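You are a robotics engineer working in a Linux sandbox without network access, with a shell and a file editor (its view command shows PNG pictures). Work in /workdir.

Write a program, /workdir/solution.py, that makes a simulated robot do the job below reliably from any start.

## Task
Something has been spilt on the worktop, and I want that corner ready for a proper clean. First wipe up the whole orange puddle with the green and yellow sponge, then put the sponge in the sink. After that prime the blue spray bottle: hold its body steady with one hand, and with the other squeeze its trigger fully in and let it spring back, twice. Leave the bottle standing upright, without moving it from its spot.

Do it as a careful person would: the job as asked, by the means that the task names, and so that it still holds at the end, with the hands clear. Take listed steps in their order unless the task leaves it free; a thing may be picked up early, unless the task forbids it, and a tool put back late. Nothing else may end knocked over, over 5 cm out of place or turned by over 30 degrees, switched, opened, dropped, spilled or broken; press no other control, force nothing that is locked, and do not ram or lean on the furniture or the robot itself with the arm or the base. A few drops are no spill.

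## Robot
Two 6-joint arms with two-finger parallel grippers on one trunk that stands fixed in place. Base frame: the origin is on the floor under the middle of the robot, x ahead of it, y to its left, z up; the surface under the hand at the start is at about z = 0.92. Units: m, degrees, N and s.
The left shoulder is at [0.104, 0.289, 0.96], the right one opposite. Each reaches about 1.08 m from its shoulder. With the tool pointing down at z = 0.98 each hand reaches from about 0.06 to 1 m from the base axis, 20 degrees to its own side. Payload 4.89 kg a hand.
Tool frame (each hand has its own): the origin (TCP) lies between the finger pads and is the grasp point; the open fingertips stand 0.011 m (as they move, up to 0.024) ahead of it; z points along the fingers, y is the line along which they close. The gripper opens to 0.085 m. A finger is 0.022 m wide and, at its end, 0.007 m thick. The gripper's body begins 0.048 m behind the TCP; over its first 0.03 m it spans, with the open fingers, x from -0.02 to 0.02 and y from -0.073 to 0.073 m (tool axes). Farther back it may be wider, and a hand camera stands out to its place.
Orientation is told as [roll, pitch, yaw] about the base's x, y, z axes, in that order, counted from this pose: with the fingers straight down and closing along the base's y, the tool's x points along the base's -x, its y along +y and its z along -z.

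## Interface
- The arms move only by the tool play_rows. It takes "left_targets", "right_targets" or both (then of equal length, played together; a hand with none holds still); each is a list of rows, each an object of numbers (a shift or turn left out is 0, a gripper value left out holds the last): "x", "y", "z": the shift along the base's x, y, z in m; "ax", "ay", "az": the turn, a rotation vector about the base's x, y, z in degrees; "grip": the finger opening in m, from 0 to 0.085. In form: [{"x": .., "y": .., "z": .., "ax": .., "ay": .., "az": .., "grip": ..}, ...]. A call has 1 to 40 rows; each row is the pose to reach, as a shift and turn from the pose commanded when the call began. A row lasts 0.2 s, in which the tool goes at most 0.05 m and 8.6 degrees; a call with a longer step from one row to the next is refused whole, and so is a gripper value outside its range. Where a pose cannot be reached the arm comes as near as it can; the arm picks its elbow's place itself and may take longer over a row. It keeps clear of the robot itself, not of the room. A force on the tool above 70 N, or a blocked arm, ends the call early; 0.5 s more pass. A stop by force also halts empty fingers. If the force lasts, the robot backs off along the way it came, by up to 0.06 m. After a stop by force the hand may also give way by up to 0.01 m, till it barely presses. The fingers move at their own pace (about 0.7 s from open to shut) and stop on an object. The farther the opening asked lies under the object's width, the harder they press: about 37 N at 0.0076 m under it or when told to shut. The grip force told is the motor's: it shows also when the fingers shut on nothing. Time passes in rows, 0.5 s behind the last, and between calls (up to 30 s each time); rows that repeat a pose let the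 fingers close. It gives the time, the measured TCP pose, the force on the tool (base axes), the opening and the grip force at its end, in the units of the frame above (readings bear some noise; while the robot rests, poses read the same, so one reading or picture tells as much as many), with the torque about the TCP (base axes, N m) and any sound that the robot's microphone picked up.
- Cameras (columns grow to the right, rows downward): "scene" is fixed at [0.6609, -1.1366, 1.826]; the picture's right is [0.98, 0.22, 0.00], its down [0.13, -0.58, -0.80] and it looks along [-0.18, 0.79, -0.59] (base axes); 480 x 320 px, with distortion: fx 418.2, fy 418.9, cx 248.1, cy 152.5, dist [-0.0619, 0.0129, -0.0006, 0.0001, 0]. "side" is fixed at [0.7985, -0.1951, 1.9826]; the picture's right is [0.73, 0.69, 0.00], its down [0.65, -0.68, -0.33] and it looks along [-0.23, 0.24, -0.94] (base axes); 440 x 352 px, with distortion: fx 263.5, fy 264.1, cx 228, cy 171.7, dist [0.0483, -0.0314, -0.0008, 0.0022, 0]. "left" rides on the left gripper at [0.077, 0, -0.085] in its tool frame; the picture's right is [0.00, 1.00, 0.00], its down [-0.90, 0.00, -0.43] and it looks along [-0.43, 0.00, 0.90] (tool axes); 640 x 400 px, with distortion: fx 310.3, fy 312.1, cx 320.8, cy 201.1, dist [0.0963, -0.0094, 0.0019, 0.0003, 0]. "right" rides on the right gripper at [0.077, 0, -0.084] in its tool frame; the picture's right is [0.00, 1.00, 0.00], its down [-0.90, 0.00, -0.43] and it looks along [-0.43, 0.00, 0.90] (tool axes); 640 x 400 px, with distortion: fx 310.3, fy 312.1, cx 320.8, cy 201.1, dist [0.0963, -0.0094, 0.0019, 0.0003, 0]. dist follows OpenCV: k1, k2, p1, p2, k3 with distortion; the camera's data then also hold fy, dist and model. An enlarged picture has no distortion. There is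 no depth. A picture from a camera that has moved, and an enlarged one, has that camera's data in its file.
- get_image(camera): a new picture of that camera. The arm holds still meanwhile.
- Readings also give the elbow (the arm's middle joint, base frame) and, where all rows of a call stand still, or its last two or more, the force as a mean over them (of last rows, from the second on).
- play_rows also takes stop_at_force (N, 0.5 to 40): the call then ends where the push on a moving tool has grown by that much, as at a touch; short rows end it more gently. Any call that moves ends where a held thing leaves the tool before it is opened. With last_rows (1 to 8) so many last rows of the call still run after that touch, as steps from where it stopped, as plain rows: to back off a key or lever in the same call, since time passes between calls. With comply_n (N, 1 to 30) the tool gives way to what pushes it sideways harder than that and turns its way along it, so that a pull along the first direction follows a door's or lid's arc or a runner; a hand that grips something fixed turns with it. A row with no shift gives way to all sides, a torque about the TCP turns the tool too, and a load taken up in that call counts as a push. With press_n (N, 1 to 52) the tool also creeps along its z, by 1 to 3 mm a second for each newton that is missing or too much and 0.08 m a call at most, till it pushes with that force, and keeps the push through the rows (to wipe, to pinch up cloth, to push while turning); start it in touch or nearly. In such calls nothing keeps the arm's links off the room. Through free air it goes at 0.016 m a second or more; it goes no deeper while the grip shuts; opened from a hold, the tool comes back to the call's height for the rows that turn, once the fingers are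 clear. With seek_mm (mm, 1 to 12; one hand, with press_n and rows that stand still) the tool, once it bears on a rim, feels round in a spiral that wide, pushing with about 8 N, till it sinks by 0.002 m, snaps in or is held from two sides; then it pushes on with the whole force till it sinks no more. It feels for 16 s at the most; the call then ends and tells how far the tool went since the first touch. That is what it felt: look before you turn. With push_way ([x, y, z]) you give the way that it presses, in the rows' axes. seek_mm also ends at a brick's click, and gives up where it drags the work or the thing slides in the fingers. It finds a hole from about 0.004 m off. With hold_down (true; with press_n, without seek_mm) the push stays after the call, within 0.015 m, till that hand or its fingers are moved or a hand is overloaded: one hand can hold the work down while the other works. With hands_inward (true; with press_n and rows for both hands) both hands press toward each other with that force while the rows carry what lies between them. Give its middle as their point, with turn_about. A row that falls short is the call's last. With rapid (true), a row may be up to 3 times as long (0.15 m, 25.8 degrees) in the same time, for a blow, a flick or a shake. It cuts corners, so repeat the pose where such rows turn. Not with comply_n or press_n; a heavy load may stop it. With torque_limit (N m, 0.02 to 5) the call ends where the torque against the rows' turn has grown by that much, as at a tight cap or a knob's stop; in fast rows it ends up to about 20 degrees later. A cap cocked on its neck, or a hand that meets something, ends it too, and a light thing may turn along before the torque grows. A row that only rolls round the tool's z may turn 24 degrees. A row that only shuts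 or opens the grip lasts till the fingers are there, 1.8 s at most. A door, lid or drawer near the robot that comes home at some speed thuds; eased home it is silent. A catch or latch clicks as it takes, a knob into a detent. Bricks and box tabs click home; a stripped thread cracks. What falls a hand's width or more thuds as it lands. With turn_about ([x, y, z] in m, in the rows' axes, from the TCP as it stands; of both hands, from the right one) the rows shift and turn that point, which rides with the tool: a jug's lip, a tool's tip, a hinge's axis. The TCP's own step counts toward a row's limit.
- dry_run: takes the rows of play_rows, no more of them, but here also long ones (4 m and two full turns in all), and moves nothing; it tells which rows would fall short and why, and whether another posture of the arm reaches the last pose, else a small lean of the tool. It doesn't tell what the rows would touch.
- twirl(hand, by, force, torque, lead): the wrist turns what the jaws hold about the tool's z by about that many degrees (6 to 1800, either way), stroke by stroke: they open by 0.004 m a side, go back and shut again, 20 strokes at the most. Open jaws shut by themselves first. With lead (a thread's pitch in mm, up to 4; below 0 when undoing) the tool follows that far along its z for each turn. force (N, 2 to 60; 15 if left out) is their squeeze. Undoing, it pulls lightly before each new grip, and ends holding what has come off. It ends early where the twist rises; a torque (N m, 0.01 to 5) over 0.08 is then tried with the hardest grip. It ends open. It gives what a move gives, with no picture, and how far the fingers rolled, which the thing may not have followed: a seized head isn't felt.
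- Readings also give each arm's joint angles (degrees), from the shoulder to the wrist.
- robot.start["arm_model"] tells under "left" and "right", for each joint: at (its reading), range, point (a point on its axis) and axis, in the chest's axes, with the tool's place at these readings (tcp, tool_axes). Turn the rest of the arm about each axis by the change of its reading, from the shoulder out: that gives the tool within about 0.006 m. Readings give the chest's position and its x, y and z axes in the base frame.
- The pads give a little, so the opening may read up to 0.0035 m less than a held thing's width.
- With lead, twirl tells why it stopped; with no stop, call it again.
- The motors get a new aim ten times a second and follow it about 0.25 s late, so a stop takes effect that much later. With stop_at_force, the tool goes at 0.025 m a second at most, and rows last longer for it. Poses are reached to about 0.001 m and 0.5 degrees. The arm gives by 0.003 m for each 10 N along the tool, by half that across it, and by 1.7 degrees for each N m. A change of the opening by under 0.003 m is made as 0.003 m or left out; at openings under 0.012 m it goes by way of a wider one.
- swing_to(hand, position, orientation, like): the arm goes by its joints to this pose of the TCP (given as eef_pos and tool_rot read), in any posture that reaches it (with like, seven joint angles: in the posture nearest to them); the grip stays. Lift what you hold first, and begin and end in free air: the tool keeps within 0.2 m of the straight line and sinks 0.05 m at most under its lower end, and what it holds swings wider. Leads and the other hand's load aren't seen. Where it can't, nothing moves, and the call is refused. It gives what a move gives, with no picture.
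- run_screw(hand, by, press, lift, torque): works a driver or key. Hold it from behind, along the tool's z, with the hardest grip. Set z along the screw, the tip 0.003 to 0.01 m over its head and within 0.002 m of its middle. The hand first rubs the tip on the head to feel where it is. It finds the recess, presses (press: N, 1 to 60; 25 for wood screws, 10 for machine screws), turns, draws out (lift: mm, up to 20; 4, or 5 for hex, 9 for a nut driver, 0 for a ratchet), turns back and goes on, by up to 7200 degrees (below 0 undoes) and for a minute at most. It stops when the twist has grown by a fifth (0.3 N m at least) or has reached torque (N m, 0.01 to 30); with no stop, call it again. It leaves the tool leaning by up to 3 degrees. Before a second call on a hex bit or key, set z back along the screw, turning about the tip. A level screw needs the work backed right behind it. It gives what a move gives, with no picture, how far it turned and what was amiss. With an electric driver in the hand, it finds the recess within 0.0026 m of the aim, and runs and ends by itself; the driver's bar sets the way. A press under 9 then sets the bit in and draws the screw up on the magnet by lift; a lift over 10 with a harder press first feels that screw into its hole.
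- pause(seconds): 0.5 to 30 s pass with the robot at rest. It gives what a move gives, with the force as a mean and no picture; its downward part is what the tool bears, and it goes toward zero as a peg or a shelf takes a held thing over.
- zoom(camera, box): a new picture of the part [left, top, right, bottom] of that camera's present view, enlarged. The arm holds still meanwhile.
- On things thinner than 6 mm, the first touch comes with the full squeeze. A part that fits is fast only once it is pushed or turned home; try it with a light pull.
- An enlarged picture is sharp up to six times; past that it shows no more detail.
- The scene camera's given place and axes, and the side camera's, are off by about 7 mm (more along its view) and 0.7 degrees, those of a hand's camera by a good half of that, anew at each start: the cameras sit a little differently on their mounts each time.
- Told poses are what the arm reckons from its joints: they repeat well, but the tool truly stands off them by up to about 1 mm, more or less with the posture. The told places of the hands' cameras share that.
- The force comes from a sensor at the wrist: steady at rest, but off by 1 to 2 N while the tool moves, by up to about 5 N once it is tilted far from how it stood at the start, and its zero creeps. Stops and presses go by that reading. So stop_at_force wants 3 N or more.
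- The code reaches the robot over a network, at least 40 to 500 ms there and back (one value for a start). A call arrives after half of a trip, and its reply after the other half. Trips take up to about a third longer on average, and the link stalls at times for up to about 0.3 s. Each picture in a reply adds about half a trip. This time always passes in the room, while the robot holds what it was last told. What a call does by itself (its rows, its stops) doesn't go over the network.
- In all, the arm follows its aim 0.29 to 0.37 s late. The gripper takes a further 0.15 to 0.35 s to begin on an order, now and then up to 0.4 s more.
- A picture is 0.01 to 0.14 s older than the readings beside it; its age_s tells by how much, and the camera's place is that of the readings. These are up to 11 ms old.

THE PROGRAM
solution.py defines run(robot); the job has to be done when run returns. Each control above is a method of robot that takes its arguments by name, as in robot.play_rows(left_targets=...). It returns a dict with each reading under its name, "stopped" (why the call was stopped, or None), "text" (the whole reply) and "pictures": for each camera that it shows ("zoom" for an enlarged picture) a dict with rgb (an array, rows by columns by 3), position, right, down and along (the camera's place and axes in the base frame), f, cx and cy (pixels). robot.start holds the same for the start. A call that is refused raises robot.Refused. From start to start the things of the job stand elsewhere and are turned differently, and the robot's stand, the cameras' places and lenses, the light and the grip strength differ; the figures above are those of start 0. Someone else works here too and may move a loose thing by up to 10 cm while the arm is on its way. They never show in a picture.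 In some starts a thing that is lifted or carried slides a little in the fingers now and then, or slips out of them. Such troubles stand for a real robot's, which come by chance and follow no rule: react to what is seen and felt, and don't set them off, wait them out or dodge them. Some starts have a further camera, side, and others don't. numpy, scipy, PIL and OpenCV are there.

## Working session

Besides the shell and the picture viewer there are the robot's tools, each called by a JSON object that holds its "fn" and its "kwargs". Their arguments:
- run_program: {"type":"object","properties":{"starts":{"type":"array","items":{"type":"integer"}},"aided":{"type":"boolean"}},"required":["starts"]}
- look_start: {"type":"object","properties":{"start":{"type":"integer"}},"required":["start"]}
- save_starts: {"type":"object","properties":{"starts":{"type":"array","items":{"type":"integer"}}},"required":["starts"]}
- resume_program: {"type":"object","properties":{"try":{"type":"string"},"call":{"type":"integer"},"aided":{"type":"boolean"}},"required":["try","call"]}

Start 0 reads:
t: 0.0
left_eef_pos: [0.5004, 0.4258, 1.2526]
left_tool_rot: [0.0, 0.0, 0.0]
left_ft_force: [0.0, 0.0, 0.0]
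left_ft_torque: [0.0, 0.0, 0.0]
left_finger_gap: 0.0852
left_gripper_force: 0.1
left_joint angles: [-18.5, -7.5, 0.0, 80.7, 73.2, 90.0, -18.5]
left_elbow: [0.0091, 0.3962, 1.381]
right_eef_pos: [0.3859, -0.0424, 1.2424]
right_tool_rot: [0.0, 0.0, 0.0]
right_ft_force: [0.0, 0.0, 0.0]
right_ft_torque: [0.0, 0.0, 0.0]
right_finger_gap: 0.0852
right_gripper_force: 0.0
right_joint angles: [33.6, 0.2, 0.0, 75.1, 75.3, 90.0, 33.6]
right_elbow: [0.0569, -0.4129, 1.3851]
chest position: [-0.0003, 0.0001, 0.9598]
chest axes: [[1.0, -0.0002, 0.0], [0.0002, 1.0, 0.0], [0.0, 0.0, 1.0]]
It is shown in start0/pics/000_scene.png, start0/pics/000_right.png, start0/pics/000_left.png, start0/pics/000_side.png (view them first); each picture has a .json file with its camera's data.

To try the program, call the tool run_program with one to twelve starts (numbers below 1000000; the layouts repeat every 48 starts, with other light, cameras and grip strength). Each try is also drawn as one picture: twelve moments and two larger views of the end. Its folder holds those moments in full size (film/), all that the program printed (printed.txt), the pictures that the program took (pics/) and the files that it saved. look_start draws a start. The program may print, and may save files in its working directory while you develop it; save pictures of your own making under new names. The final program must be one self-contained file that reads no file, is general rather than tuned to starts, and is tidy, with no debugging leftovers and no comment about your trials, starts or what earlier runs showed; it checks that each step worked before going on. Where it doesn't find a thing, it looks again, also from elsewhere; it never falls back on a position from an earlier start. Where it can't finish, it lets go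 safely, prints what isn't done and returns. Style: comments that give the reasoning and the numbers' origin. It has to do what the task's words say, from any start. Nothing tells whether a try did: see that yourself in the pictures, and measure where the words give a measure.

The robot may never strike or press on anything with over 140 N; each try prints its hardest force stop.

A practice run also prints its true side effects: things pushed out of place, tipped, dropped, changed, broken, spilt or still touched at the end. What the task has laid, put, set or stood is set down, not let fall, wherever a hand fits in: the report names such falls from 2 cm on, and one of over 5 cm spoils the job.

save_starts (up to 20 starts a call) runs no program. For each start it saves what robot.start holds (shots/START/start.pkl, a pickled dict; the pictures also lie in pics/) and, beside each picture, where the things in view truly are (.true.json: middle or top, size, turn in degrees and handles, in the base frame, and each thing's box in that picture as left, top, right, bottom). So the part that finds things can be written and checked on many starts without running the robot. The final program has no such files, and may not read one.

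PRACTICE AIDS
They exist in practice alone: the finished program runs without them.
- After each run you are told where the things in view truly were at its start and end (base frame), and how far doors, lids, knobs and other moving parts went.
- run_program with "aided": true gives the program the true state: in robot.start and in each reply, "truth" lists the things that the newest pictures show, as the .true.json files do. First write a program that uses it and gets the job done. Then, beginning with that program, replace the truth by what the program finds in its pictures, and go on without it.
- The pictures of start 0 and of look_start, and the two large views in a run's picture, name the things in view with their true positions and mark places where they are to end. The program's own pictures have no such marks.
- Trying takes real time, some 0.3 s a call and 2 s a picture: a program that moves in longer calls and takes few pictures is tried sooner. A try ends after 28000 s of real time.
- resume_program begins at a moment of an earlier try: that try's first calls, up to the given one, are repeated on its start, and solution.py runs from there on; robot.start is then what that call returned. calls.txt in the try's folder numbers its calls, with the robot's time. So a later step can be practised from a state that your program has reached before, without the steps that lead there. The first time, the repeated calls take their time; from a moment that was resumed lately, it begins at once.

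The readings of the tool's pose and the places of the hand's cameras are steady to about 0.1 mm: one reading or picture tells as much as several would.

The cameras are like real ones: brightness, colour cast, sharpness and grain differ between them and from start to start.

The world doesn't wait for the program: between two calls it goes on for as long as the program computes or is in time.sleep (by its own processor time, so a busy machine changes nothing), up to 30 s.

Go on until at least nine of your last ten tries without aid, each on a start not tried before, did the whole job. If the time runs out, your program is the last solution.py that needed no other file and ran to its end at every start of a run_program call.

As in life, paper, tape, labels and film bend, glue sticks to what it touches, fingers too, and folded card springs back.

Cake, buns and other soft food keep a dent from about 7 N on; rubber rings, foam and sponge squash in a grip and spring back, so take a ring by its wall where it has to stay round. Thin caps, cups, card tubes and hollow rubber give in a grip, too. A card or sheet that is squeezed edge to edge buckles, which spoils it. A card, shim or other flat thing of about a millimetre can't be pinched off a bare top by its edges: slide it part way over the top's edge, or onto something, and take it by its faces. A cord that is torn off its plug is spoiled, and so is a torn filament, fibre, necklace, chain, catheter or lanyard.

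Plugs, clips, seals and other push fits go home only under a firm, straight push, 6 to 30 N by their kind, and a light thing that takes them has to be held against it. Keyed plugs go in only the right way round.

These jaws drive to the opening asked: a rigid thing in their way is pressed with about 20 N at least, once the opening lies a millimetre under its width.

```bash
cd /workdir && ls -laR . | head -50 && cat start0/pics/*.json && nproc && free -g && python3 -c "import cv2, scipy, numpy; print(cv2.__version__, scipy.__version__, numpy.__version__)"; pip list 2>/dev/null | head -60
```

```text
.:
total 16
drwxr-xr-x  4 agent agent 4096 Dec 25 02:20 .
drwxr-xr-x 22 root  root  4096 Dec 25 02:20 ..
drwxr-xr-x  2 agent agent 4096 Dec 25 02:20 pics
drwxr-xr-x  3 agent agent 4096 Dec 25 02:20 start0

./pics:
total 8
drwxr-xr-x 2 agent agent 4096 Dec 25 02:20 .
drwxr-xr-x 4 agent agent 4096 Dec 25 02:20 ..

./start0:
total 12
drwxr-xr-x 3 agent agent 4096 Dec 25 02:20 .
drwxr-xr-x 4 agent agent 4096 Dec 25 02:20 ..
drwxr-xr-x 2 agent agent 4096 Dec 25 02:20 pics

./start0/pics:
total 1260
drwxr-xr-x 2 agent agent   4096 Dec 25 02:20 .
drwxr-xr-x 3 agent agent   4096 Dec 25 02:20 ..
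-rw-r--r-- 1 agent agent    269 Jan  1  1970 000_left.json
-rw-r--r-- 1 agent agent 399372 Jan  1  1970 000_left.png
-rw-r--r-- 1 agent agent    274 Jan  1  1970 000_right.json
-rw-r--r-- 1 agent agent 372614 Jan  1  1970 000_right.png
-rw-r--r-- 1 agent agent    276 Jan  1  1970 000_scene.json
-rw-r--r-- 1 agent agent 239027 Jan  1  1970 000_scene.png
-rw-r--r-- 1 agent agent    277 Jan  1  1970 000_side.json
-rw-r--r-- 1 agent agent 246439 Jan  1  1970 000_side.png
{"position": [0.4231, 0.4258, 1.3374], "right": [0.0002, 1.0, 0.0006], "down": [0.9029, -0.0005, 0.43], "along": [0.43, 0.0004, -0.9029], "f": 310.3, "cx": 320.8, "cy": 201.1, "fy": 312.1, "dist": [0.0963, -0.0094, 0.0019, 0.0003, 0], "model": "radial", "age_s": 0.044}{"position": [0.3096, -0.0419, 1.3265], "right": [0.0001, 1.0, 0.0002], "down": [0.9029, -0.0001, 0.4299], "along": [0.4299, 0.0002, -0.9029], "f": 310.3, "cx": 320.8, "cy": 201.1, "fy": 312.1, "dist": [0.0963, -0.0094, 0.0019, 0.0003, 0], "model": "radial", "age_s": 0.049}{"position": [0.6609, -1.1366, 1.826], "right": [0.9756, 0.2197, 0.0], "down": [0.1304, -0.5791, -0.8047], "along": [-0.1768, 0.7851, -0.5936], "f": 418.2, "cx": 248.1, "cy": 152.5, "fy": 418.9, "dist": [-0.0619, 0.0129, -0.0006, 0.0001, 0], "model": "radial", "age_s": 0.019}{"position": [0.7985, -0.1951, 1.9826], "right": [0.7252, 0.6885, 0.0], "down": [0.6499, -0.6845, -0.3304], "along": [-0.2275, 0.2396, -0.9438], "f": 263.5, "cx": 228.0, "cy": 171.7, "fy": 264.1, "dist": [0.0483, -0.0314, -0.0008, 0.0022, 0], "model": "radial", "age_s": 0.023}2
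               total        used        free      shared  buff/cache   available
Mem:               3           0           3           0           0           3
Swap:              0           0           0
4.12.0 1.16.1 2.3.5
```

View /workdir/start0/pics/000_scene.png

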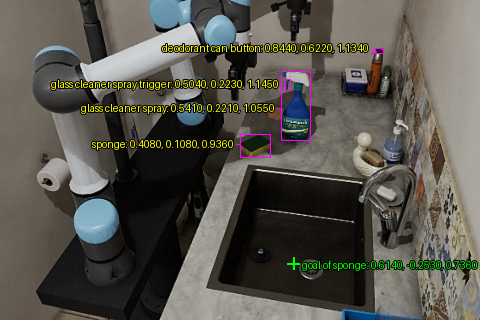

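View /workdir/start0/pics/000_right.png

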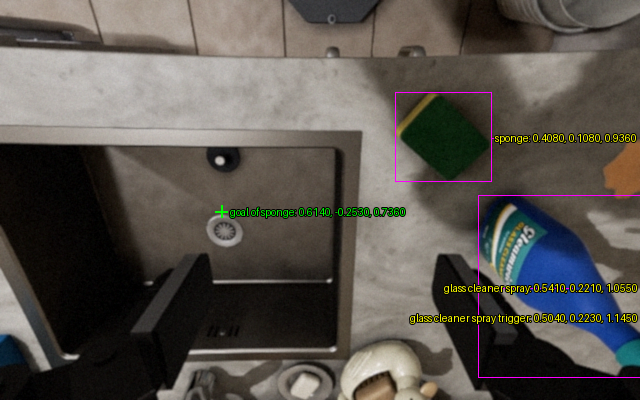

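View /workdir/start0/pics/000_left.png

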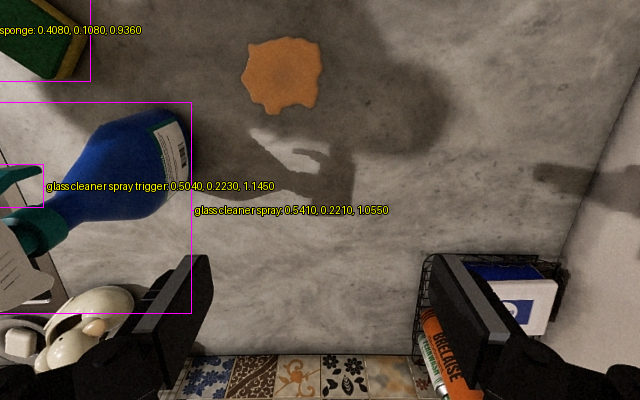

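View /workdir/start0/pics/000_side.png

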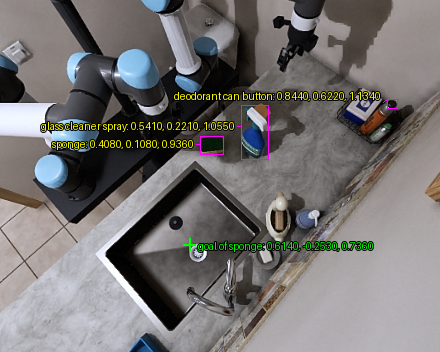

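{"fn": "save_starts", "kwargs": {"starts": [0,1,2,3,4,5,6,7,8,9,10,11,12,13,14,15,16,17,18,19]}}

```text
shots/0: start.pkl, pics/000_scene.true.json, pics/000_right.true.json, pics/000_left.true.json, pics/000_side.true.json
shots/1: start.pkl, pics/000_scene.true.json, pics/000_right.true.json, pics/000_left.true.json, pics/000_side.true.json
shots/2: start.pkl, pics/000_scene.true.json, pics/000_right.true.json, pics/000_left.true.json, pics/000_side.true.json
shots/3: start.pkl, pics/000_scene.true.json, pics/000_right.true.json, pics/000_left.true.json, pics/000_side.true.json
shots/4: start.pkl, pics/000_scene.true.json, pics/000_right.true.json, pics/000_left.true.json, pics/000_side.true.json
shots/5: start.pkl, pics/000_scene.true.json, pics/000_right.true.json, pics/000_left.true.json, pics/000_side.true.json
shots/6: start.pkl, pics/000_scene.true.json, pics/000_right.true.json, pics/000_left.true.json, pics/000_side.true.json
shots/7: start.pkl, pics/000_scene.true.json, pics/000_right.true.json, pics/000_left.true.json, pics/000_side.true.json
shots/8: start.pkl, pics/000_scene.true.json, pics/000_right.true.json, pics/000_left.true.json, pics/000_side.true.json
shots/9: start.pkl, pics/000_scene.true.json, pics/000_right.true.json, pics/000_left.true.json, pics/000_side.true.json
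shots/10: start.pkl, pics/000_scene.true.json, pics/000_right.true.json, pics/000_left.true.json
shots/11: start.pkl, pics/000_scene.true.json, pics/000_right.true.json, pics/000_left.true.json, pics/000_side.true.json
shots/12: start.pkl, pics/000_scene.true.json, pics/000_right.true.json, pics/000_left.true.json, pics/000_side.true.json
shots/13: start.pkl, pics/000_scene.true.json, pics/000_right.true.json, pics/000_left.true.json, pics/000_side.true.json
shots/14: start.pkl, pics/000_scene.true.json, pics/000_right.true.json, pics/000_left.true.json, pics/000_side.true.json
shots/15: start.pkl, pics/000_scene.true.json, pics/000_right.true.json, pics/000_left.true.json, pics/000_side.true.json
shots/16: start.pkl, pics/000_scene.true.json, pics/000_right.true.json, pics/000_left.true.json, pics/000_side.true.json
shots/17: start.pkl, pics/000_scene.true.json, pics/000_right.true.json, pics/000_left.true.json, pics/000_side.true.json
shots/18: start.pkl, pics/000_scene.true.json, pics/000_right.true.json, pics/000_left.true.json, pics/000_side.true.json
shots/19: start.pkl, pics/000_scene.true.json, pics/000_right.true.json, pics/000_left.true.json, pics/000_side.true.json
```

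```bash
cd /workdir && ls -R shots/0; cat shots/0/pics/*.true.json; python3 -c "
import pickle
d=pickle.load(open('shots/0/start.pkl','rb'))
for k,v in d.items():
    if k=='pictures':
        for c,p in v.items(): print(c,{a:(b if a!='rgb' else b.shape) for a,b in p.items()})
    else: print(k,repr(v))
"
```

```text
shots/0:
pics
start.pkl

shots/0/pics:
000_left.json
000_left.png
000_left.true.json
000_right.json
000_right.png
000_right.true.json
000_scene.json
000_scene.png
000_scene.true.json
000_side.json
000_side.png
000_side.true.json
{"time_s": 0.0, "things": [{"name": "sponge", "centre": [0.408, 0.108, 0.936], "corners": [[0.46, 0.124, 0.923], [0.413, 0.162, 0.923], [0.356, 0.092, 0.949], [0.403, 0.054, 0.923]], "top_z": 0.952, "box": [-29, -16, 90, 81]}, {"name": "sink", "top": [0.614, -0.253, 0.736], "size": [0.44, 0.34], "yaw": -90.0}, {"name": "glass cleaner spray", "centre": [0.541, 0.221, 1.055], "size": [0.111, 0.058, 0.27], "yaw": -3.0, "tilt": 0, "foot_top_z": [0.92, 1.19], "box": [-24, 102, 191, 313]}, {"name": "glass cleaner spray trigger", "centre": [0.504, 0.223, 1.145], "handles": [[0.497, 0.223, 1.14]], "moves": "turns", "axis": [-0.05, -1.0, 0.0], "pivot": [0.508, 0.222, 1.168], "now": -0.0, "shut_open": [0.0, 20.0], "box": [-21, 164, 43, 207]}, {"name": "deodorant can button", "centre": [0.844, 0.622, 1.134], "handles": [[0.844, 0.622, 1.139]], "moves": "slides", "axis": [0.0, 0.0, -1.0], "now": -0.0, "shut_open": [0.0, 0.003]}]}{"time_s": 0.0, "things": [{"name": "sponge", "centre": [0.408, 0.108, 0.936], "corners": [[0.46, 0.124, 0.923], [0.413, 0.162, 0.923], [0.356, 0.092, 0.949], [0.403, 0.054, 0.923]], "top_z": 0.952, "box": [395, 92, 491, 181]}, {"name": "sink", "top": [0.614, -0.253, 0.736], "size": [0.44, 0.34], "yaw": -90.0}, {"name":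 "glass cleaner spray", "centre": [0.541, 0.221, 1.055], "size": [0.111, 0.058, 0.27], "yaw": -3.0, "tilt": 0, "foot_top_z": [0.92, 1.19], "box": [478, 195, 670, 377]}, {"name": "glass cleaner spray trigger", "centre": [0.504, 0.223, 1.145], "handles": [[0.497, 0.223, 1.14]], "moves": "turns", "axis": [-0.05, -1.0, 0.0], "pivot": [0.508, 0.222, 1.168], "now": -0.0, "shut_open": [0.0, 20.0], "box": [643, 306, 667, 327]}, {"name": "deodorant can button", "centre": [0.844, 0.622, 1.134], "handles": [[0.844, 0.622, 1.139]], "moves": "slides", "axis": [0.0, 0.0, -1.0], "now": -0.0, "shut_open": [0.0, 0.003]}]}{"time_s": 0.0, "things": [{"name": "sponge", "centre": [0.408, 0.108, 0.936], "corners": [[0.46, 0.124, 0.923], [0.413, 0.162, 0.923], [0.356, 0.092, 0.949], [0.403, 0.054, 0.923]], "top_z": 0.952, "box": [240, 134, 270, 157]}, {"name": "sink", "top": [0.614, -0.253, 0.736], "size": [0.44, 0.34], "yaw": -90.0}, {"name": "glass cleaner spray", "centre": [0.541, 0.221, 1.055], "size": [0.111, 0.058, 0.27], "yaw": -3.0, "tilt": 0, "foot_top_z": [0.92, 1.19], "box": [281, 71, 310, 140]}, {"name": "glass cleaner spray trigger", "centre": [0.504, 0.223, 1.145], "handles": [[0.497, 0.223, 1.14]], "moves": "turns", "axis": [-0.05, -1.0, 0.0], "pivot": [0.508, 0.222, 1.168], "now": -0.0, "shut_open": [0.0, 20.0], "box": [285, 79, 290, 90]}, {"name": "deodorant can button", "centre": [0.844, 0.622, 1.134], "handles": [[0.844, 0.622, 1.139]], "moves": "slides", "axis": [0.0, 0.0, -1.0], "now": -0.0, "shut_open": [0.0, 0.003], "box": [375, 48, 383, 53]}]}{"time_s": 0.0, "things": [{"name": "sponge", "centre": [0.408, 0.108, 0.936], "corners": [[0.46, 0.124, 0.923], [0.413, 0.162, 0.923], [0.356, 0.092, 0.949], [0.403, 0.054, 0.923]], "top_z": 0.952, "box": [200, 136, 223, 154]}, {"name":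 "sink", "top": [0.614, -0.253, 0.736], "size": [0.44, 0.34], "yaw": -90.0}, {"name": "glass cleaner spray", "centre": [0.541, 0.221, 1.055], "size": [0.111, 0.058, 0.27], "yaw": -3.0, "tilt": 0, "foot_top_z": [0.92, 1.19], "box": [241, 105, 268, 159]}, {"name": "glass cleaner spray trigger", "centre": [0.504, 0.223, 1.145], "handles": [[0.497, 0.223, 1.14]], "moves": "turns", "axis": [-0.05, -1.0, 0.0], "pivot": [0.508, 0.222, 1.168], "now": -0.0, "shut_open": [0.0, 20.0]}, {"name": "deodorant can button", "centre": [0.844, 0.622, 1.134], "handles": [[0.844, 0.622, 1.139]], "moves": "slides", "axis": [0.0, 0.0, -1.0], "now": -0.0, "shut_open": [0.0, 0.003], "box": [387, 99, 397, 108]}]}stopped None
text 't: 0.0\nleft_eef_pos: [0.5004, 0.4258, 1.2526]\nleft_tool_rot: [0.0, 0.0, 0.0]\nleft_ft_force: [0.0, 0.0, 0.0]\nleft_ft_torque: [0.0, 0.0, 0.0]\nleft_finger_gap: 0.0852\nleft_gripper_force: 0.1\nleft_joint angles: [-18.5, -7.5, 0.0, 80.7, 73.2, 90.0, -18.5]\nleft_elbow: [0.0091, 0.3962, 1.381]\nright_eef_pos: [0.3859, -0.0424, 1.2424]\nright_tool_rot: [0.0, 0.0, 0.0]\nright_ft_force: [0.0, 0.0, 0.0]\nright_ft_torque: [0.0, 0.0, 0.0]\nright_finger_gap: 0.0852\nright_gripper_force: 0.0\nright_joint angles: [33.6, 0.2, 0.0, 75.1, 75.3, 90.0, 33.6]\nright_elbow: [0.0569, -0.4129, 1.3851]\nchest position: [-0.0003, 0.0001, 0.9598]\nchest axes: [[1.0, -0.0002, 0.0], [0.0002, 1.0, 0.0], [0.0, 0.0, 1.0]]'
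t 0.0
left_eef_pos [0.5004, 0.4258, 1.2526]
left_tool_rot [0.0, 0.0, 0.0]
left_ft_force [0.0, 0.0, 0.0]
left_ft_torque [0.0, 0.0, 0.0]
left_finger_gap 0.0852
left_gripper_force 0.1
left_joint angles [-18.5, -7.5, 0.0, 80.7, 73.2, 90.0, -18.5]
left_elbow [0.0091, 0.3962, 1.381]
right_eef_pos [0.3859, -0.0424, 1.2424]
right_tool_rot [0.0, 0.0, 0.0]
right_ft_force [0.0, 0.0, 0.0]
right_ft_torque [0.0, 0.0, 0.0]
right_finger_gap 0.0852
right_gripper_force 0.0
right_joint angles [33.6, 0.2, 0.0, 75.1, 75.3, 90.0, 33.6]
right_elbow [0.0569, -0.4129, 1.3851]
chest position [-0.0003, 0.0001, 0.9598]
chest axes [[1.0, -0.0002, 0.0], [0.0002, 1.0, 0.0], [0.0, 0.0, 1.0]]
scene {'position': array([ 0.6609, -1.1366,  1.826 ]), 'right': array([0.9756, 0.2197, 0.    ]), 'down': array([ 0.1304, -0.5791, -0.8047]), 'along': array([-0.1768,  0.7851, -0.5936]), 'f': 418.2, 'cx': 248.1, 'cy': 152.5, 'fy': 418.9, 'dist': array([-0.0619,  0.0129, -0.0006,  0.0001,  0.    ]), 'model': 'radial', 'age_s': 0.019, 'rgb': (320, 480, 3)}
right {'position': array([ 0.3096, -0.0419,  1.3265]), 'right': array([1.e-04, 1.e+00, 2.e-04]), 'down': array([ 9.029e-01, -1.000e-04,  4.299e-01]), 'along': array([ 4.299e-01,  2.000e-04, -9.029e-01]), 'f': 310.3, 'cx': 320.8, 'cy': 201.1, 'fy': 312.1, 'dist': array([ 0.0963, -0.0094,  0.0019,  0.0003,  0.    ]), 'model': 'radial', 'age_s': 0.049, 'rgb': (400, 640, 3)}
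left {'position': array([0.4231, 0.4258, 1.3374]), 'right': array([2.e-04, 1.e+00, 6.e-04]), 'down': array([ 9.029e-01, -5.000e-04,  4.300e-01]), 'along': array([ 4.300e-01,  4.000e-04, -9.029e-01]), 'f': 310.3, 'cx': 320.8, 'cy': 201.1, 'fy': 312.1, 'dist': array([ 0.0963, -0.0094,  0.0019,  0.0003,  0.    ]), 'model': 'radial', 'age_s': 0.044, 'rgb': (400, 640, 3)}
side {'position': array([ 0.7985, -0.1951,  1.9826]), 'right': array([0.7252, 0.6885, 0.    ]), 'down': array([ 0.6499, -0.6845, -0.3304]), 'along': array([-0.2275,  0.2396, -0.9438]), 'f': 263.5, 'cx': 228.0, 'cy': 171.7, 'fy': 264.1, 'dist': array([ 0.0483, -0.0314, -0.0008,  0.0022,  0.    ]), 'model': 'radial', 'age_s': 0.023, 'rgb': (352, 440, 3)}
arm_model {'left': {'at': [-18.48, -7.54, 0.0, 80.75, 73.24, 90.01, -18.49], 'range': [[-170.0, 170.0], [-95.0, 112.0], [0.0, 0.0], [2.0, 164.0], [-66.0, 273.0], [-170.0, 170.0], [-175.0, 175.0]], 'point': [[0.06, 0.42, 0.0], [0.1037, 0.2891, 0.0], [0.1037, 0.2891, 0.0], [0.0093, 0.3957, 0.4213], [0.3652, 0.5146, 0.5346], [0.4055, 0.3942, 0.5346], [0.5004, 0.4259, 0.4346]], 'axis': [[0.0, 0.0, -1.0], [-0.3169, 0.9484, 0.0], [0.0, 0.0, 0.0], [-0.3169, 0.9484, 0.0], [0.3169, -0.9484, 0.0], [0.9484, 0.3169, 0.0006], [-0.0005, -0.0003, 1.0]], 'slides': [False, False, False, False, False, False, False], 'tcp': [0.5005, 0.4259, 0.2926], 'tool_axes': [[-1.0, 0.0002, -0.0005], [0.0002, 1.0, 0.0003], [0.0005, 0.0003, -1.0]]}, 'right': {'at': [33.64, 0.17, 0.0, 75.14, 75.32, 90.01, 33.65], 'range': [[-170.0, 170.0], [-95.0, 112.0], [0.0, 0.0], [2.0, 164.0], [-66.0, 273.0], [-170.0, 170.0], [-175.0, 175.0]], 'point': [[0.06, -0.42, 0.0], [-0.0165, -0.3051, 0.0], [-0.0165, -0.3051, 0.0], [0.0572, -0.4135, 0.425], [0.3728, -0.2034, 0.5244], [0.3025, -0.0977, 0.5244], [0.3858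, -0.0423, 0.4244]], 'axis': [[0.0, 0.0, 1.0], [-0.554, 0.8325, 0.0], [0.0, 0.0, 0.0], [-0.554, 0.8325, 0.0], [0.554, -0.8325, 0.0], [-0.8325, -0.554, -0.0002], [0.0002, 0.0, -1.0]], 'slides': [False, False, False, False, False, False, False], 'tcp': [0.3858, -0.0423, 0.2824], 'tool_axes': [[-1.0, 0.0001, -0.0002], [0.0001, 1.0, 0.0], [0.0002, 0.0, -1.0]]}}
```

{"fn": "save_starts", "kwargs": {"starts": [20,21,22,23,24,25,26,27,28,29,30,31,32,33,34,35,36,37,38,39]}}

```text
shots/20: start.pkl, pics/000_scene.true.json, pics/000_right.true.json, pics/000_left.true.json, pics/000_side.true.json
shots/21: start.pkl, pics/000_scene.true.json, pics/000_right.true.json, pics/000_left.true.json, pics/000_side.true.json
shots/22: start.pkl, pics/000_scene.true.json, pics/000_right.true.json, pics/000_left.true.json, pics/000_side.true.json
shots/23: start.pkl, pics/000_scene.true.json, pics/000_right.true.json, pics/000_left.true.json, pics/000_side.true.json
shots/24: start.pkl, pics/000_scene.true.json, pics/000_right.true.json, pics/000_left.true.json, pics/000_side.true.json
shots/25: start.pkl, pics/000_scene.true.json, pics/000_right.true.json, pics/000_left.true.json, pics/000_side.true.json
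shots/26: start.pkl, pics/000_scene.true.json, pics/000_right.true.json, pics/000_left.true.json, pics/000_side.true.json
shots/27: start.pkl, pics/000_scene.true.json, pics/000_right.true.json, pics/000_left.true.json, pics/000_side.true.json
shots/28: start.pkl, pics/000_scene.true.json, pics/000_right.true.json, pics/000_left.true.json, pics/000_side.true.json
shots/29: start.pkl, pics/000_scene.true.json, pics/000_right.true.json, pics/000_left.true.json, pics/000_side.true.json
shots/30: start.pkl, pics/000_scene.true.json, pics/000_right.true.json, pics/000_left.true.json, pics/000_side.true.json
shots/31: start.pkl, pics/000_scene.true.json, pics/000_right.true.json, pics/000_left.true.json, pics/000_side.true.json
shots/32: start.pkl, pics/000_scene.true.json, pics/000_right.true.json, pics/000_left.true.json, pics/000_side.true.json
shots/33: start.pkl, pics/000_scene.true.json, pics/000_right.true.json, pics/000_left.true.json, pics/000_side.true.json
shots/34: start.pkl, pics/000_scene.true.json, pics/000_right.true.json, pics/000_left.true.json, pics/000_side.true.json
shots/35: start.pkl, pics/000_scene.true.json, pics/000_right.true.json, pics/000_left.true.json, pics/000_side.true.json
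shots/36: start.pkl, pics/000_scene.true.json, pics/000_right.true.json, pics/000_left.true.json, pics/000_side.true.json
shots/37: start.pkl, pics/000_scene.true.json, pics/000_right.true.json, pics/000_left.true.json, pics/000_side.true.json
shots/38: start.pkl, pics/000_scene.true.json, pics/000_right.true.json, pics/000_left.true.json, pics/000_side.true.json
start 39: the simulator could not run this start; take another
```

{"fn": "save_starts", "kwargs": {"starts": [40,41,42,43,44,45,46,47]}}

```text
shots/40: start.pkl, pics/000_scene.true.json, pics/000_right.true.json, pics/000_left.true.json, pics/000_side.true.json
shots/41: start.pkl, pics/000_scene.true.json, pics/000_right.true.json, pics/000_left.true.json, pics/000_side.true.json
shots/42: start.pkl, pics/000_scene.true.json, pics/000_right.true.json, pics/000_left.true.json, pics/000_side.true.json
shots/43: start.pkl, pics/000_scene.true.json, pics/000_right.true.json, pics/000_left.true.json, pics/000_side.true.json
shots/44: start.pkl, pics/000_scene.true.json, pics/000_right.true.json, pics/000_left.true.json, pics/000_side.true.json
shots/45: start.pkl, pics/000_scene.true.json, pics/000_right.true.json, pics/000_left.true.json, pics/000_side.true.json
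shots/46: start.pkl, pics/000_scene.true.json, pics/000_right.true.json, pics/000_left.true.json, pics/000_side.true.json
shots/47: start.pkl, pics/000_scene.true.json, pics/000_right.true.json, pics/000_left.true.json, pics/000_side.true.json
```

```bash
cd /workdir && mkdir -p dev && cat > dev/common.py <<'E'
import pickle, json, glob, os, numpy as np
def load(s):
    d=pickle.load(open(f'/workdir/shots/{s}/start.pkl','rb'))
    T={}
    for f in glob.glob(f'/workdir/shots/{s}/pics/*.true.json'):
        for t in json.load(open(f))['things']: T[t['name']]=t
    return d,T
def starts():
    return sorted(int(x) for x in os.listdir('/workdir/shots') if os.path.exists(f'/workdir/shots/{x}/start.pkl'))
E
cd dev && python3 -c "
from common import *
for s in starts():
    d,T=load(s)
    b=T.get('glass cleaner spray'); t=T.get('glass cleaner spray trigger'); sp=T.get('sponge'); k=T.get('sink')
    print(s,'L',d['left_eef_pos'],'R',d['right_eef_pos'],'sp',sp and sp['centre'],'sink',k and (k['top'],k['size'],k['yaw']),'b',b and (b['centre'],b['size'],b['yaw']), [n for n in T if n not in('sponge','sink','glass cleaner spray','glass cleaner spray trigger','deodorant can button')])
"
python3 -c "
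from common import *
from PIL import Image, ImageDraw
S=starts()
for k in range(0,len(S),12):
    im=Image.new('RGB',(480*4,320*3))
    for i,s in enumerate(S[k:k+12]):
        d,T=load(s)
        p=Image.fromarray(d['pictures']['scene']['rgb']); ImageDraw.Draw(p).text((5,5),str(s),fill=(255,255,0))
        im.paste(p,(480*(i%4),320*(i//4)))
    im.save(f'scene_{k//12}.png')
"
```

```text
0 L [0.5004, 0.4258, 1.2526] R [0.3859, -0.0424, 1.2424] sp [0.408, 0.108, 0.936] sink ([0.614, -0.253, 0.736], [0.44, 0.34], -90.0) b ([0.541, 0.221, 1.055], [0.111, 0.058, 0.27], -3.0) []
1 L [0.5006, 0.4393, 1.2458] R [0.3868, -0.0328, 1.2239] sp [0.624, 0.058, 0.936] sink ([0.614, -0.253, 0.736], [0.44, 0.34], -90.0) b ([0.668, 0.409, 1.055], [0.111, 0.058, 0.27], -85.0) ['deodorant can']
2 L [0.4198, 0.5044, 1.1913] R [0.3801, 0.0752, 1.1486] sp [0.459, 0.225, 0.936] sink ([0.664, -0.153, 0.736], [0.44, 0.34], -90.0) b ([0.688, 0.534, 1.055], [0.111, 0.058, 0.27], -4.0) []
3 L [0.4825, 0.4396, 1.2523] R [0.4736, -0.0286, 1.1469] sp [0.349, 0.14, 0.936] sink ([0.564, -0.253, 0.736], [0.44, 0.34], -90.0) b ([0.534, 0.227, 1.055], [0.111, 0.058, 0.27], 41.0) ['china duck', 'nail brush', 'tap lever', 'soap bar', 'hand soap bottle pump', 'tap spout', 'soap saucer', 'deodorant can', 'cotton bud box lid', 'hand soap bottle']
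4 L [0.468, 0.3884, 1.2518] R [0.3855, -0.0464, 1.2097] sp [0.59, 0.21, 0.936] sink ([0.614, -0.253, 0.736], [0.44, 0.34], -90.0) b ([0.525, 0.067, 1.055], [0.111, 0.058, 0.27], -177.0) []
5 L [0.5457, 0.4229, 1.1943] R [0.388, -0.0111, 1.1928] sp [0.546, 0.109, 0.936] sink ([0.614, -0.253, 0.736], [0.44, 0.34], -90.0) b ([0.635, 0.417, 1.055], [0.111, 0.058, 0.27], -56.0) ['deodorant can', 'cotton bud box lid', 'cotton bud box', 'air freshener can button']
6 L [0.4811, 0.5357, 1.2047] R [0.5126, -0.2822, 1.2049] sp [0.398, 0.242, 0.936] sink ([0.614, -0.152, 0.736], [0.44, 0.34], -90.0) b ([0.535, 0.356, 1.055], [0.111, 0.058, 0.27], -148.0) ['tap spout', 'tap lever', 'cotton bud box lid', 'deodorant can', 'small tile brush']
7 L [0.4442, 0.3421, 1.2384] R [0.4706, -0.0611, 1.1796] sp [0.541, 0.134, 0.936] sink ([0.614, -0.203, 0.736], [0.44, 0.34], -90.0) b ([0.402, 0.098, 1.055], [0.111, 0.058, 0.27], -49.0) ['tap spout', 'tap lever', 'china duck', 'nail brush']
8 L [0.3848, 0.4627, 1.2302] R [0.4715, 0.0548, 1.1543] sp [0.419, 0.176, 0.936] sink ([0.664, -0.153, 0.736], [0.44, 0.34], -90.0) b ([0.647, 0.522, 1.055], [0.111, 0.058, 0.27], 70.0) []
9 L [0.4132, 0.3789, 1.2302] R [0.3876, -0.0177, 1.1991] sp [0.446, 0.088, 0.936] sink ([0.564, -0.253, 0.736], [0.44, 0.34], -90.0) b ([0.455, 0.23, 1.055], [0.111, 0.058, 0.27], 53.0) []
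10 L [0.5038, 0.4285, 1.1719] R [0.3857, -0.0441, 1.2264] sp [0.472, 0.186, 0.936] sink ([0.664, -0.203, 0.736], [0.44, 0.34], -90.0) b ([0.592, 0.244, 1.055], [0.111, 0.058, 0.27], -101.0) []
11 L [0.4192, 0.3716, 1.2279] R [0.4738, 0.0156, 1.167] sp [0.48, 0.355, 0.936] sink ([0.664, -0.152, 0.736], [0.44, 0.34], -90.0) b ([0.59, 0.159, 1.055], [0.111, 0.058, 0.27], 21.0) []
12 L [0.557, 0.3789, 1.2044] R [0.465, -0.093, 1.206] sp [0.548, 0.067, 0.936] sink ([0.614, -0.253, 0.736], [0.44, 0.34], -90.0) b ([0.459, 0.24, 1.055], [0.111, 0.058, 0.27], -133.0) ['deodorant can', 'tap spout', 'cotton bud box lid', 'tap lever', 'hand soap bottle pump', 'air freshener can button']
13 L [0.375, 0.4869, 1.2026] R [0.3878, 0.0127, 1.2438] sp [0.439, 0.322, 0.936] sink ([0.614, -0.153, 0.736], [0.44, 0.34], -90.0) b ([0.426, 0.151, 1.055], [0.111, 0.058, 0.27], -161.0) []
14 L [0.4137, 0.5462, 1.2321] R [0.5125, -0.282, 1.2296] sp [0.4, 0.181, 0.936] sink ([0.564, -0.152, 0.736], [0.44, 0.34], -90.0) b ([0.356, 0.393, 1.055], [0.111, 0.058, 0.27], 44.0) ['tap spout', 'tap lever', 'tall beaker', 'small tile brush']
15 L [0.3723, 0.4191, 1.2377] R [0.3875, -0.0252, 1.2408] sp [0.411, 0.158, 0.936] sink ([0.664, -0.153, 0.736], [0.44, 0.34], -90.0) b ([0.753, 0.328, 1.055], [0.111, 0.058, 0.27], -12.0) []
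16 L [0.4748, 0.3998, 1.2421] R [0.388, -0.0012, 1.2464] sp [0.403, 0.087, 0.936] sink ([0.564, -0.253, 0.736], [0.44, 0.34], -90.0) b ([0.651, 0.37, 1.055], [0.111, 0.058, 0.27], 178.0) ['deodorant can']
17 L [0.5172, 0.4322, 1.1548] R [0.4593, -0.1195, 1.1711] sp [0.446, 0.185, 0.936] sink ([0.664, -0.252, 0.736], [0.44, 0.34], -90.0) b ([0.487, 0.054, 1.055], [0.111, 0.058, 0.27], -166.0) ['cotton bud box lid', 'deodorant can']
18 L [0.5138, 0.4793, 1.1503] R [0.3862, -0.0403, 1.1838] sp [0.426, 0.176, 0.936] sink ([0.614, -0.252, 0.736], [0.44, 0.34], -90.0) b ([0.647, 0.324, 1.055], [0.111, 0.058, 0.27], -41.0) ['cotton bud box lid', 'deodorant can', 'cotton bud box', 'wire basket', 'air freshener can']
19 L [0.4384, 0.3495, 1.2436] R [0.3861, -0.0337, 1.2092] sp [0.462, 0.097, 0.936] sink ([0.664, -0.203, 0.736], [0.44, 0.34], -90.0) b ([0.679, 0.38, 1.055], [0.111, 0.058, 0.27], 96.0) []
20 L [0.4538, 0.44, 1.148] R [0.3864, 0.0378, 1.2493] sp [0.491, 0.148, 0.936] sink ([0.564, -0.153, 0.736], [0.44, 0.34], -90.0) b ([0.657, 0.334, 1.055], [0.111, 0.058, 0.27], -26.0) []
21 L [0.4498, 0.3346, 1.172] R [0.3856, -0.0415, 1.2541] sp [0.478, 0.069, 0.936] sink ([0.614, -0.253, 0.736], [0.44, 0.34], -90.0) b ([0.396, 0.227, 1.055], [0.111, 0.058, 0.27], 47.0) []
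22 L [0.5526, 0.4322, 1.1744] R [0.3878, 0.0022, 1.2016] sp [0.608, 0.123, 0.936] sink ([0.664, -0.203, 0.736], [0.44, 0.34], -90.0) b ([0.642, 0.314, 1.055], [0.111, 0.058, 0.27], 22.0) ['deodorant can', 'cotton bud box lid']
23 L [0.5573, 0.4393, 1.2194] R [0.3756, -0.0995, 1.239] sp [0.467, 0.098, 0.936] sink ([0.614, -0.253, 0.736], [0.44, 0.34], -90.0) b ([0.605, 0.061, 1.055], [0.111, 0.058, 0.27], -130.0) ['deodorant can', 'cotton bud box lid', 'air freshener can button', 'cotton bud box']
24 L [0.482, 0.2853, 1.1805] R [0.4675, -0.0826, 1.1788] sp [0.67, 0.099, 0.936] sink ([0.664, -0.253, 0.736], [0.44, 0.34], -90.0) b ([0.5, 0.146, 1.055], [0.111, 0.058, 0.27], 107.0) []
25 L [0.5323, 0.5164, 1.1834] R [0.3879, -0.0132, 1.1833] sp [0.634, 0.094, 0.936] sink ([0.664, -0.203, 0.736], [0.44, 0.34], -90.0) b ([0.588, 0.214, 1.055], [0.111, 0.058, 0.27], 153.0) ['cotton bud box lid', 'deodorant can', 'cotton bud box']
26 L [0.461, 0.4897, 1.1822] R [0.4726, -0.0422, 1.1606] sp [0.362, 0.137, 0.936] sink ([0.564, -0.253, 0.736], [0.44, 0.34], -90.0) b ([0.548, 0.192, 1.055], [0.111, 0.058, 0.27], 59.0) ['china duck', 'nail brush', 'cotton bud box lid', 'deodorant can', 'tap lever', 'cotton bud box', 'tap spout', 'soap bar', 'hand soap bottle pump', 'soap saucer', 'air freshener can button']
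27 L [0.4729, 0.5105, 1.1674] R [0.3878, 0.0127, 1.2243] sp [0.59, 0.098, 0.936] sink ([0.564, -0.203, 0.736], [0.44, 0.34], -90.0) b ([0.674, 0.34, 1.055], [0.111, 0.058, 0.27], -158.0) ['cotton bud box lid', 'deodorant can', 'cotton bud box', 'air freshener can button', 'wire basket', 'air freshener can']
28 L [0.4156, 0.44, 1.2468] R [0.3876, 0.0076, 1.2291] sp [0.457, 0.16, 0.936] sink ([0.614, -0.153, 0.736], [0.44, 0.34], -90.0) b ([0.674, 0.4, 1.055], [0.111, 0.058, 0.27], -131.0) []
29 L [0.5803, 0.4724, 1.1869] R [0.3844, -0.0525, 1.2328] sp [0.439, 0.24, 0.936] sink ([0.664, -0.252, 0.736], [0.44, 0.34], -90.0) b ([0.632, 0.264, 1.055], [0.111, 0.058, 0.27], 117.0) ['cotton bud box lid', 'deodorant can', 'cotton bud box', 'air freshener can button', 'wire basket', 'air freshener can']
30 L [0.4564, 0.5009, 1.2099] R [0.5125, -0.2816, 1.2099] sp [0.533, 0.201, 0.936] sink ([0.614, -0.152, 0.736], [0.44, 0.34], -90.0) b ([0.414, 0.349, 1.055], [0.111, 0.058, 0.27], 47.0) ['tap spout', 'tap lever']
31 L [0.4669, 0.4802, 1.2092] R [0.4715, 0.0523, 1.145] sp [0.439, 0.273, 0.936] sink ([0.664, -0.203, 0.736], [0.44, 0.34], -90.0) b ([0.735, 0.462, 1.055], [0.111, 0.058, 0.27], 19.0) ['china duck', 'nail brush']
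32 L [0.4366, 0.411, 1.2437] R [0.3877, 0.0102, 1.2503] sp [0.373, 0.147, 0.936] sink ([0.614, -0.203, 0.736], [0.44, 0.34], -90.0) b ([0.501, 0.261, 1.055], [0.111, 0.058, 0.27], 65.0) []
33 L [0.3815, 0.5639, 1.1503] R [0.3809, 0.0744, 1.1253] sp [0.443, 0.207, 0.936] sink ([0.614, -0.152, 0.736], [0.44, 0.34], -90.0) b ([0.618, 0.433, 1.055], [0.111, 0.058, 0.27], -178.0) ['sink plug']
34 L [0.4315, 0.4632, 1.178] R [0.513, -0.2827, 1.1776] sp [0.395, 0.322, 0.936] sink ([0.564, -0.202, 0.736], [0.44, 0.34], -90.0) b ([0.539, 0.496, 1.055], [0.111, 0.058, 0.27], 17.0) ['tap spout', 'tap lever', 'tall beaker', 'small tile brush', 'cotton bud box lid', 'deodorant can']
35 L [0.443, 0.3424, 1.2192] R [0.3878, -0.0112, 1.2189] sp [0.454, 0.296, 0.936] sink ([0.664, -0.203, 0.736], [0.44, 0.34], -90.0) b ([0.627, 0.116, 1.055], [0.111, 0.058, 0.27], 158.0) []
36 L [0.4258, 0.3652, 1.1655] R [0.513, -0.2816, 1.1653] sp [0.5, 0.11, 0.936] sink ([0.614, -0.203, 0.736], [0.44, 0.34], -90.0) b ([0.422, 0.278, 1.055], [0.111, 0.058, 0.27], 169.0) ['tap spout', 'tap lever', 'sink plug']
37 L [0.4207, 0.3707, 1.1984] R [0.3878, -0.0132, 1.1898] sp [0.397, 0.18, 0.936] sink ([0.614, -0.203, 0.736], [0.44, 0.34], -90.0) b ([0.6, 0.15, 1.055], [0.111, 0.058, 0.27], 21.0) []
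38 L [0.4788, 0.4881, 1.2242] R [0.3856, 0.0438, 1.2351] sp [0.509, 0.255, 0.936] sink ([0.614, -0.202, 0.736], [0.44, 0.34], -90.0) b ([0.712, 0.391, 1.055], [0.111, 0.058, 0.27], -47.0) []
40 L [0.4782, 0.5922, 1.1747] R [0.3862, 0.0334, 1.2417] sp [0.436, 0.277, 0.936] sink ([0.614, -0.153, 0.736], [0.44, 0.34], -90.0) b ([0.617, 0.438, 1.055], [0.111, 0.058, 0.27], -45.0) ['cotton bud box lid', 'deodorant can', 'cotton bud box']
41 L [0.4934, 0.4416, 1.2298] R [0.5129, -0.2817, 1.2298] sp [0.369, 0.213, 0.936] sink ([0.614, -0.203, 0.736], [0.44, 0.34], -90.0) b ([0.495, 0.249, 1.055], [0.111, 0.058, 0.27], -137.0) ['tap spout', 'tap lever']
42 L [0.4747, 0.526, 1.179] R [0.388, -0.0092, 1.2001] sp [0.437, 0.228, 0.936] sink ([0.614, -0.203, 0.736], [0.44, 0.34], -90.0) b ([0.65, 0.288, 1.055], [0.111, 0.058, 0.27], 46.0) ['cotton bud box lid', 'deodorant can', 'cotton bud box']
43 L [0.3271, 0.456, 1.2316] R [0.3835, 0.0609, 1.2199] sp [0.408, 0.15, 0.936] sink ([0.664, -0.153, 0.736], [0.44, 0.34], -90.0) b ([0.628, 0.505, 1.055], [0.111, 0.058, 0.27], 74.0) []
44 L [0.4605, 0.4656, 1.1603] R [0.5127, -0.2822, 1.1609] sp [0.38, 0.32, 0.936] sink ([0.614, -0.202, 0.736], [0.44, 0.34], -90.0) b ([0.722, 0.346, 1.055], [0.111, 0.058, 0.27], 26.0) ['tap spout', 'tap lever', 'sink plug', 'cotton bud box lid']
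45 L [0.3828, 0.4095, 1.187] R [0.3875, 0.0239, 1.2077] sp [0.469, 0.09, 0.936] sink ([0.564, -0.203, 0.736], [0.44, 0.34], -90.0) b ([0.527, 0.486, 1.055], [0.111, 0.058, 0.27], 1.0) []
46 L [0.4371, 0.4391, 1.1666] R [0.4744, 0.003, 1.1679] sp [0.477, 0.223, 0.936] sink ([0.664, -0.153, 0.736], [0.44, 0.34], -90.0) b ([0.722, 0.38, 1.055], [0.111, 0.058, 0.27], -25.0) []
47 L [0.3903, 0.5947, 1.2183] R [0.4733, 0.007, 1.1518] sp [0.396, 0.291, 0.936] sink ([0.614, -0.152, 0.736], [0.44, 0.34], -90.0) b ([0.568, 0.378, 1.055], [0.111, 0.058, 0.27], 84.0) ['tap lever', 'tap spout', 'china duck', 'nail brush', 'sink plug']
```

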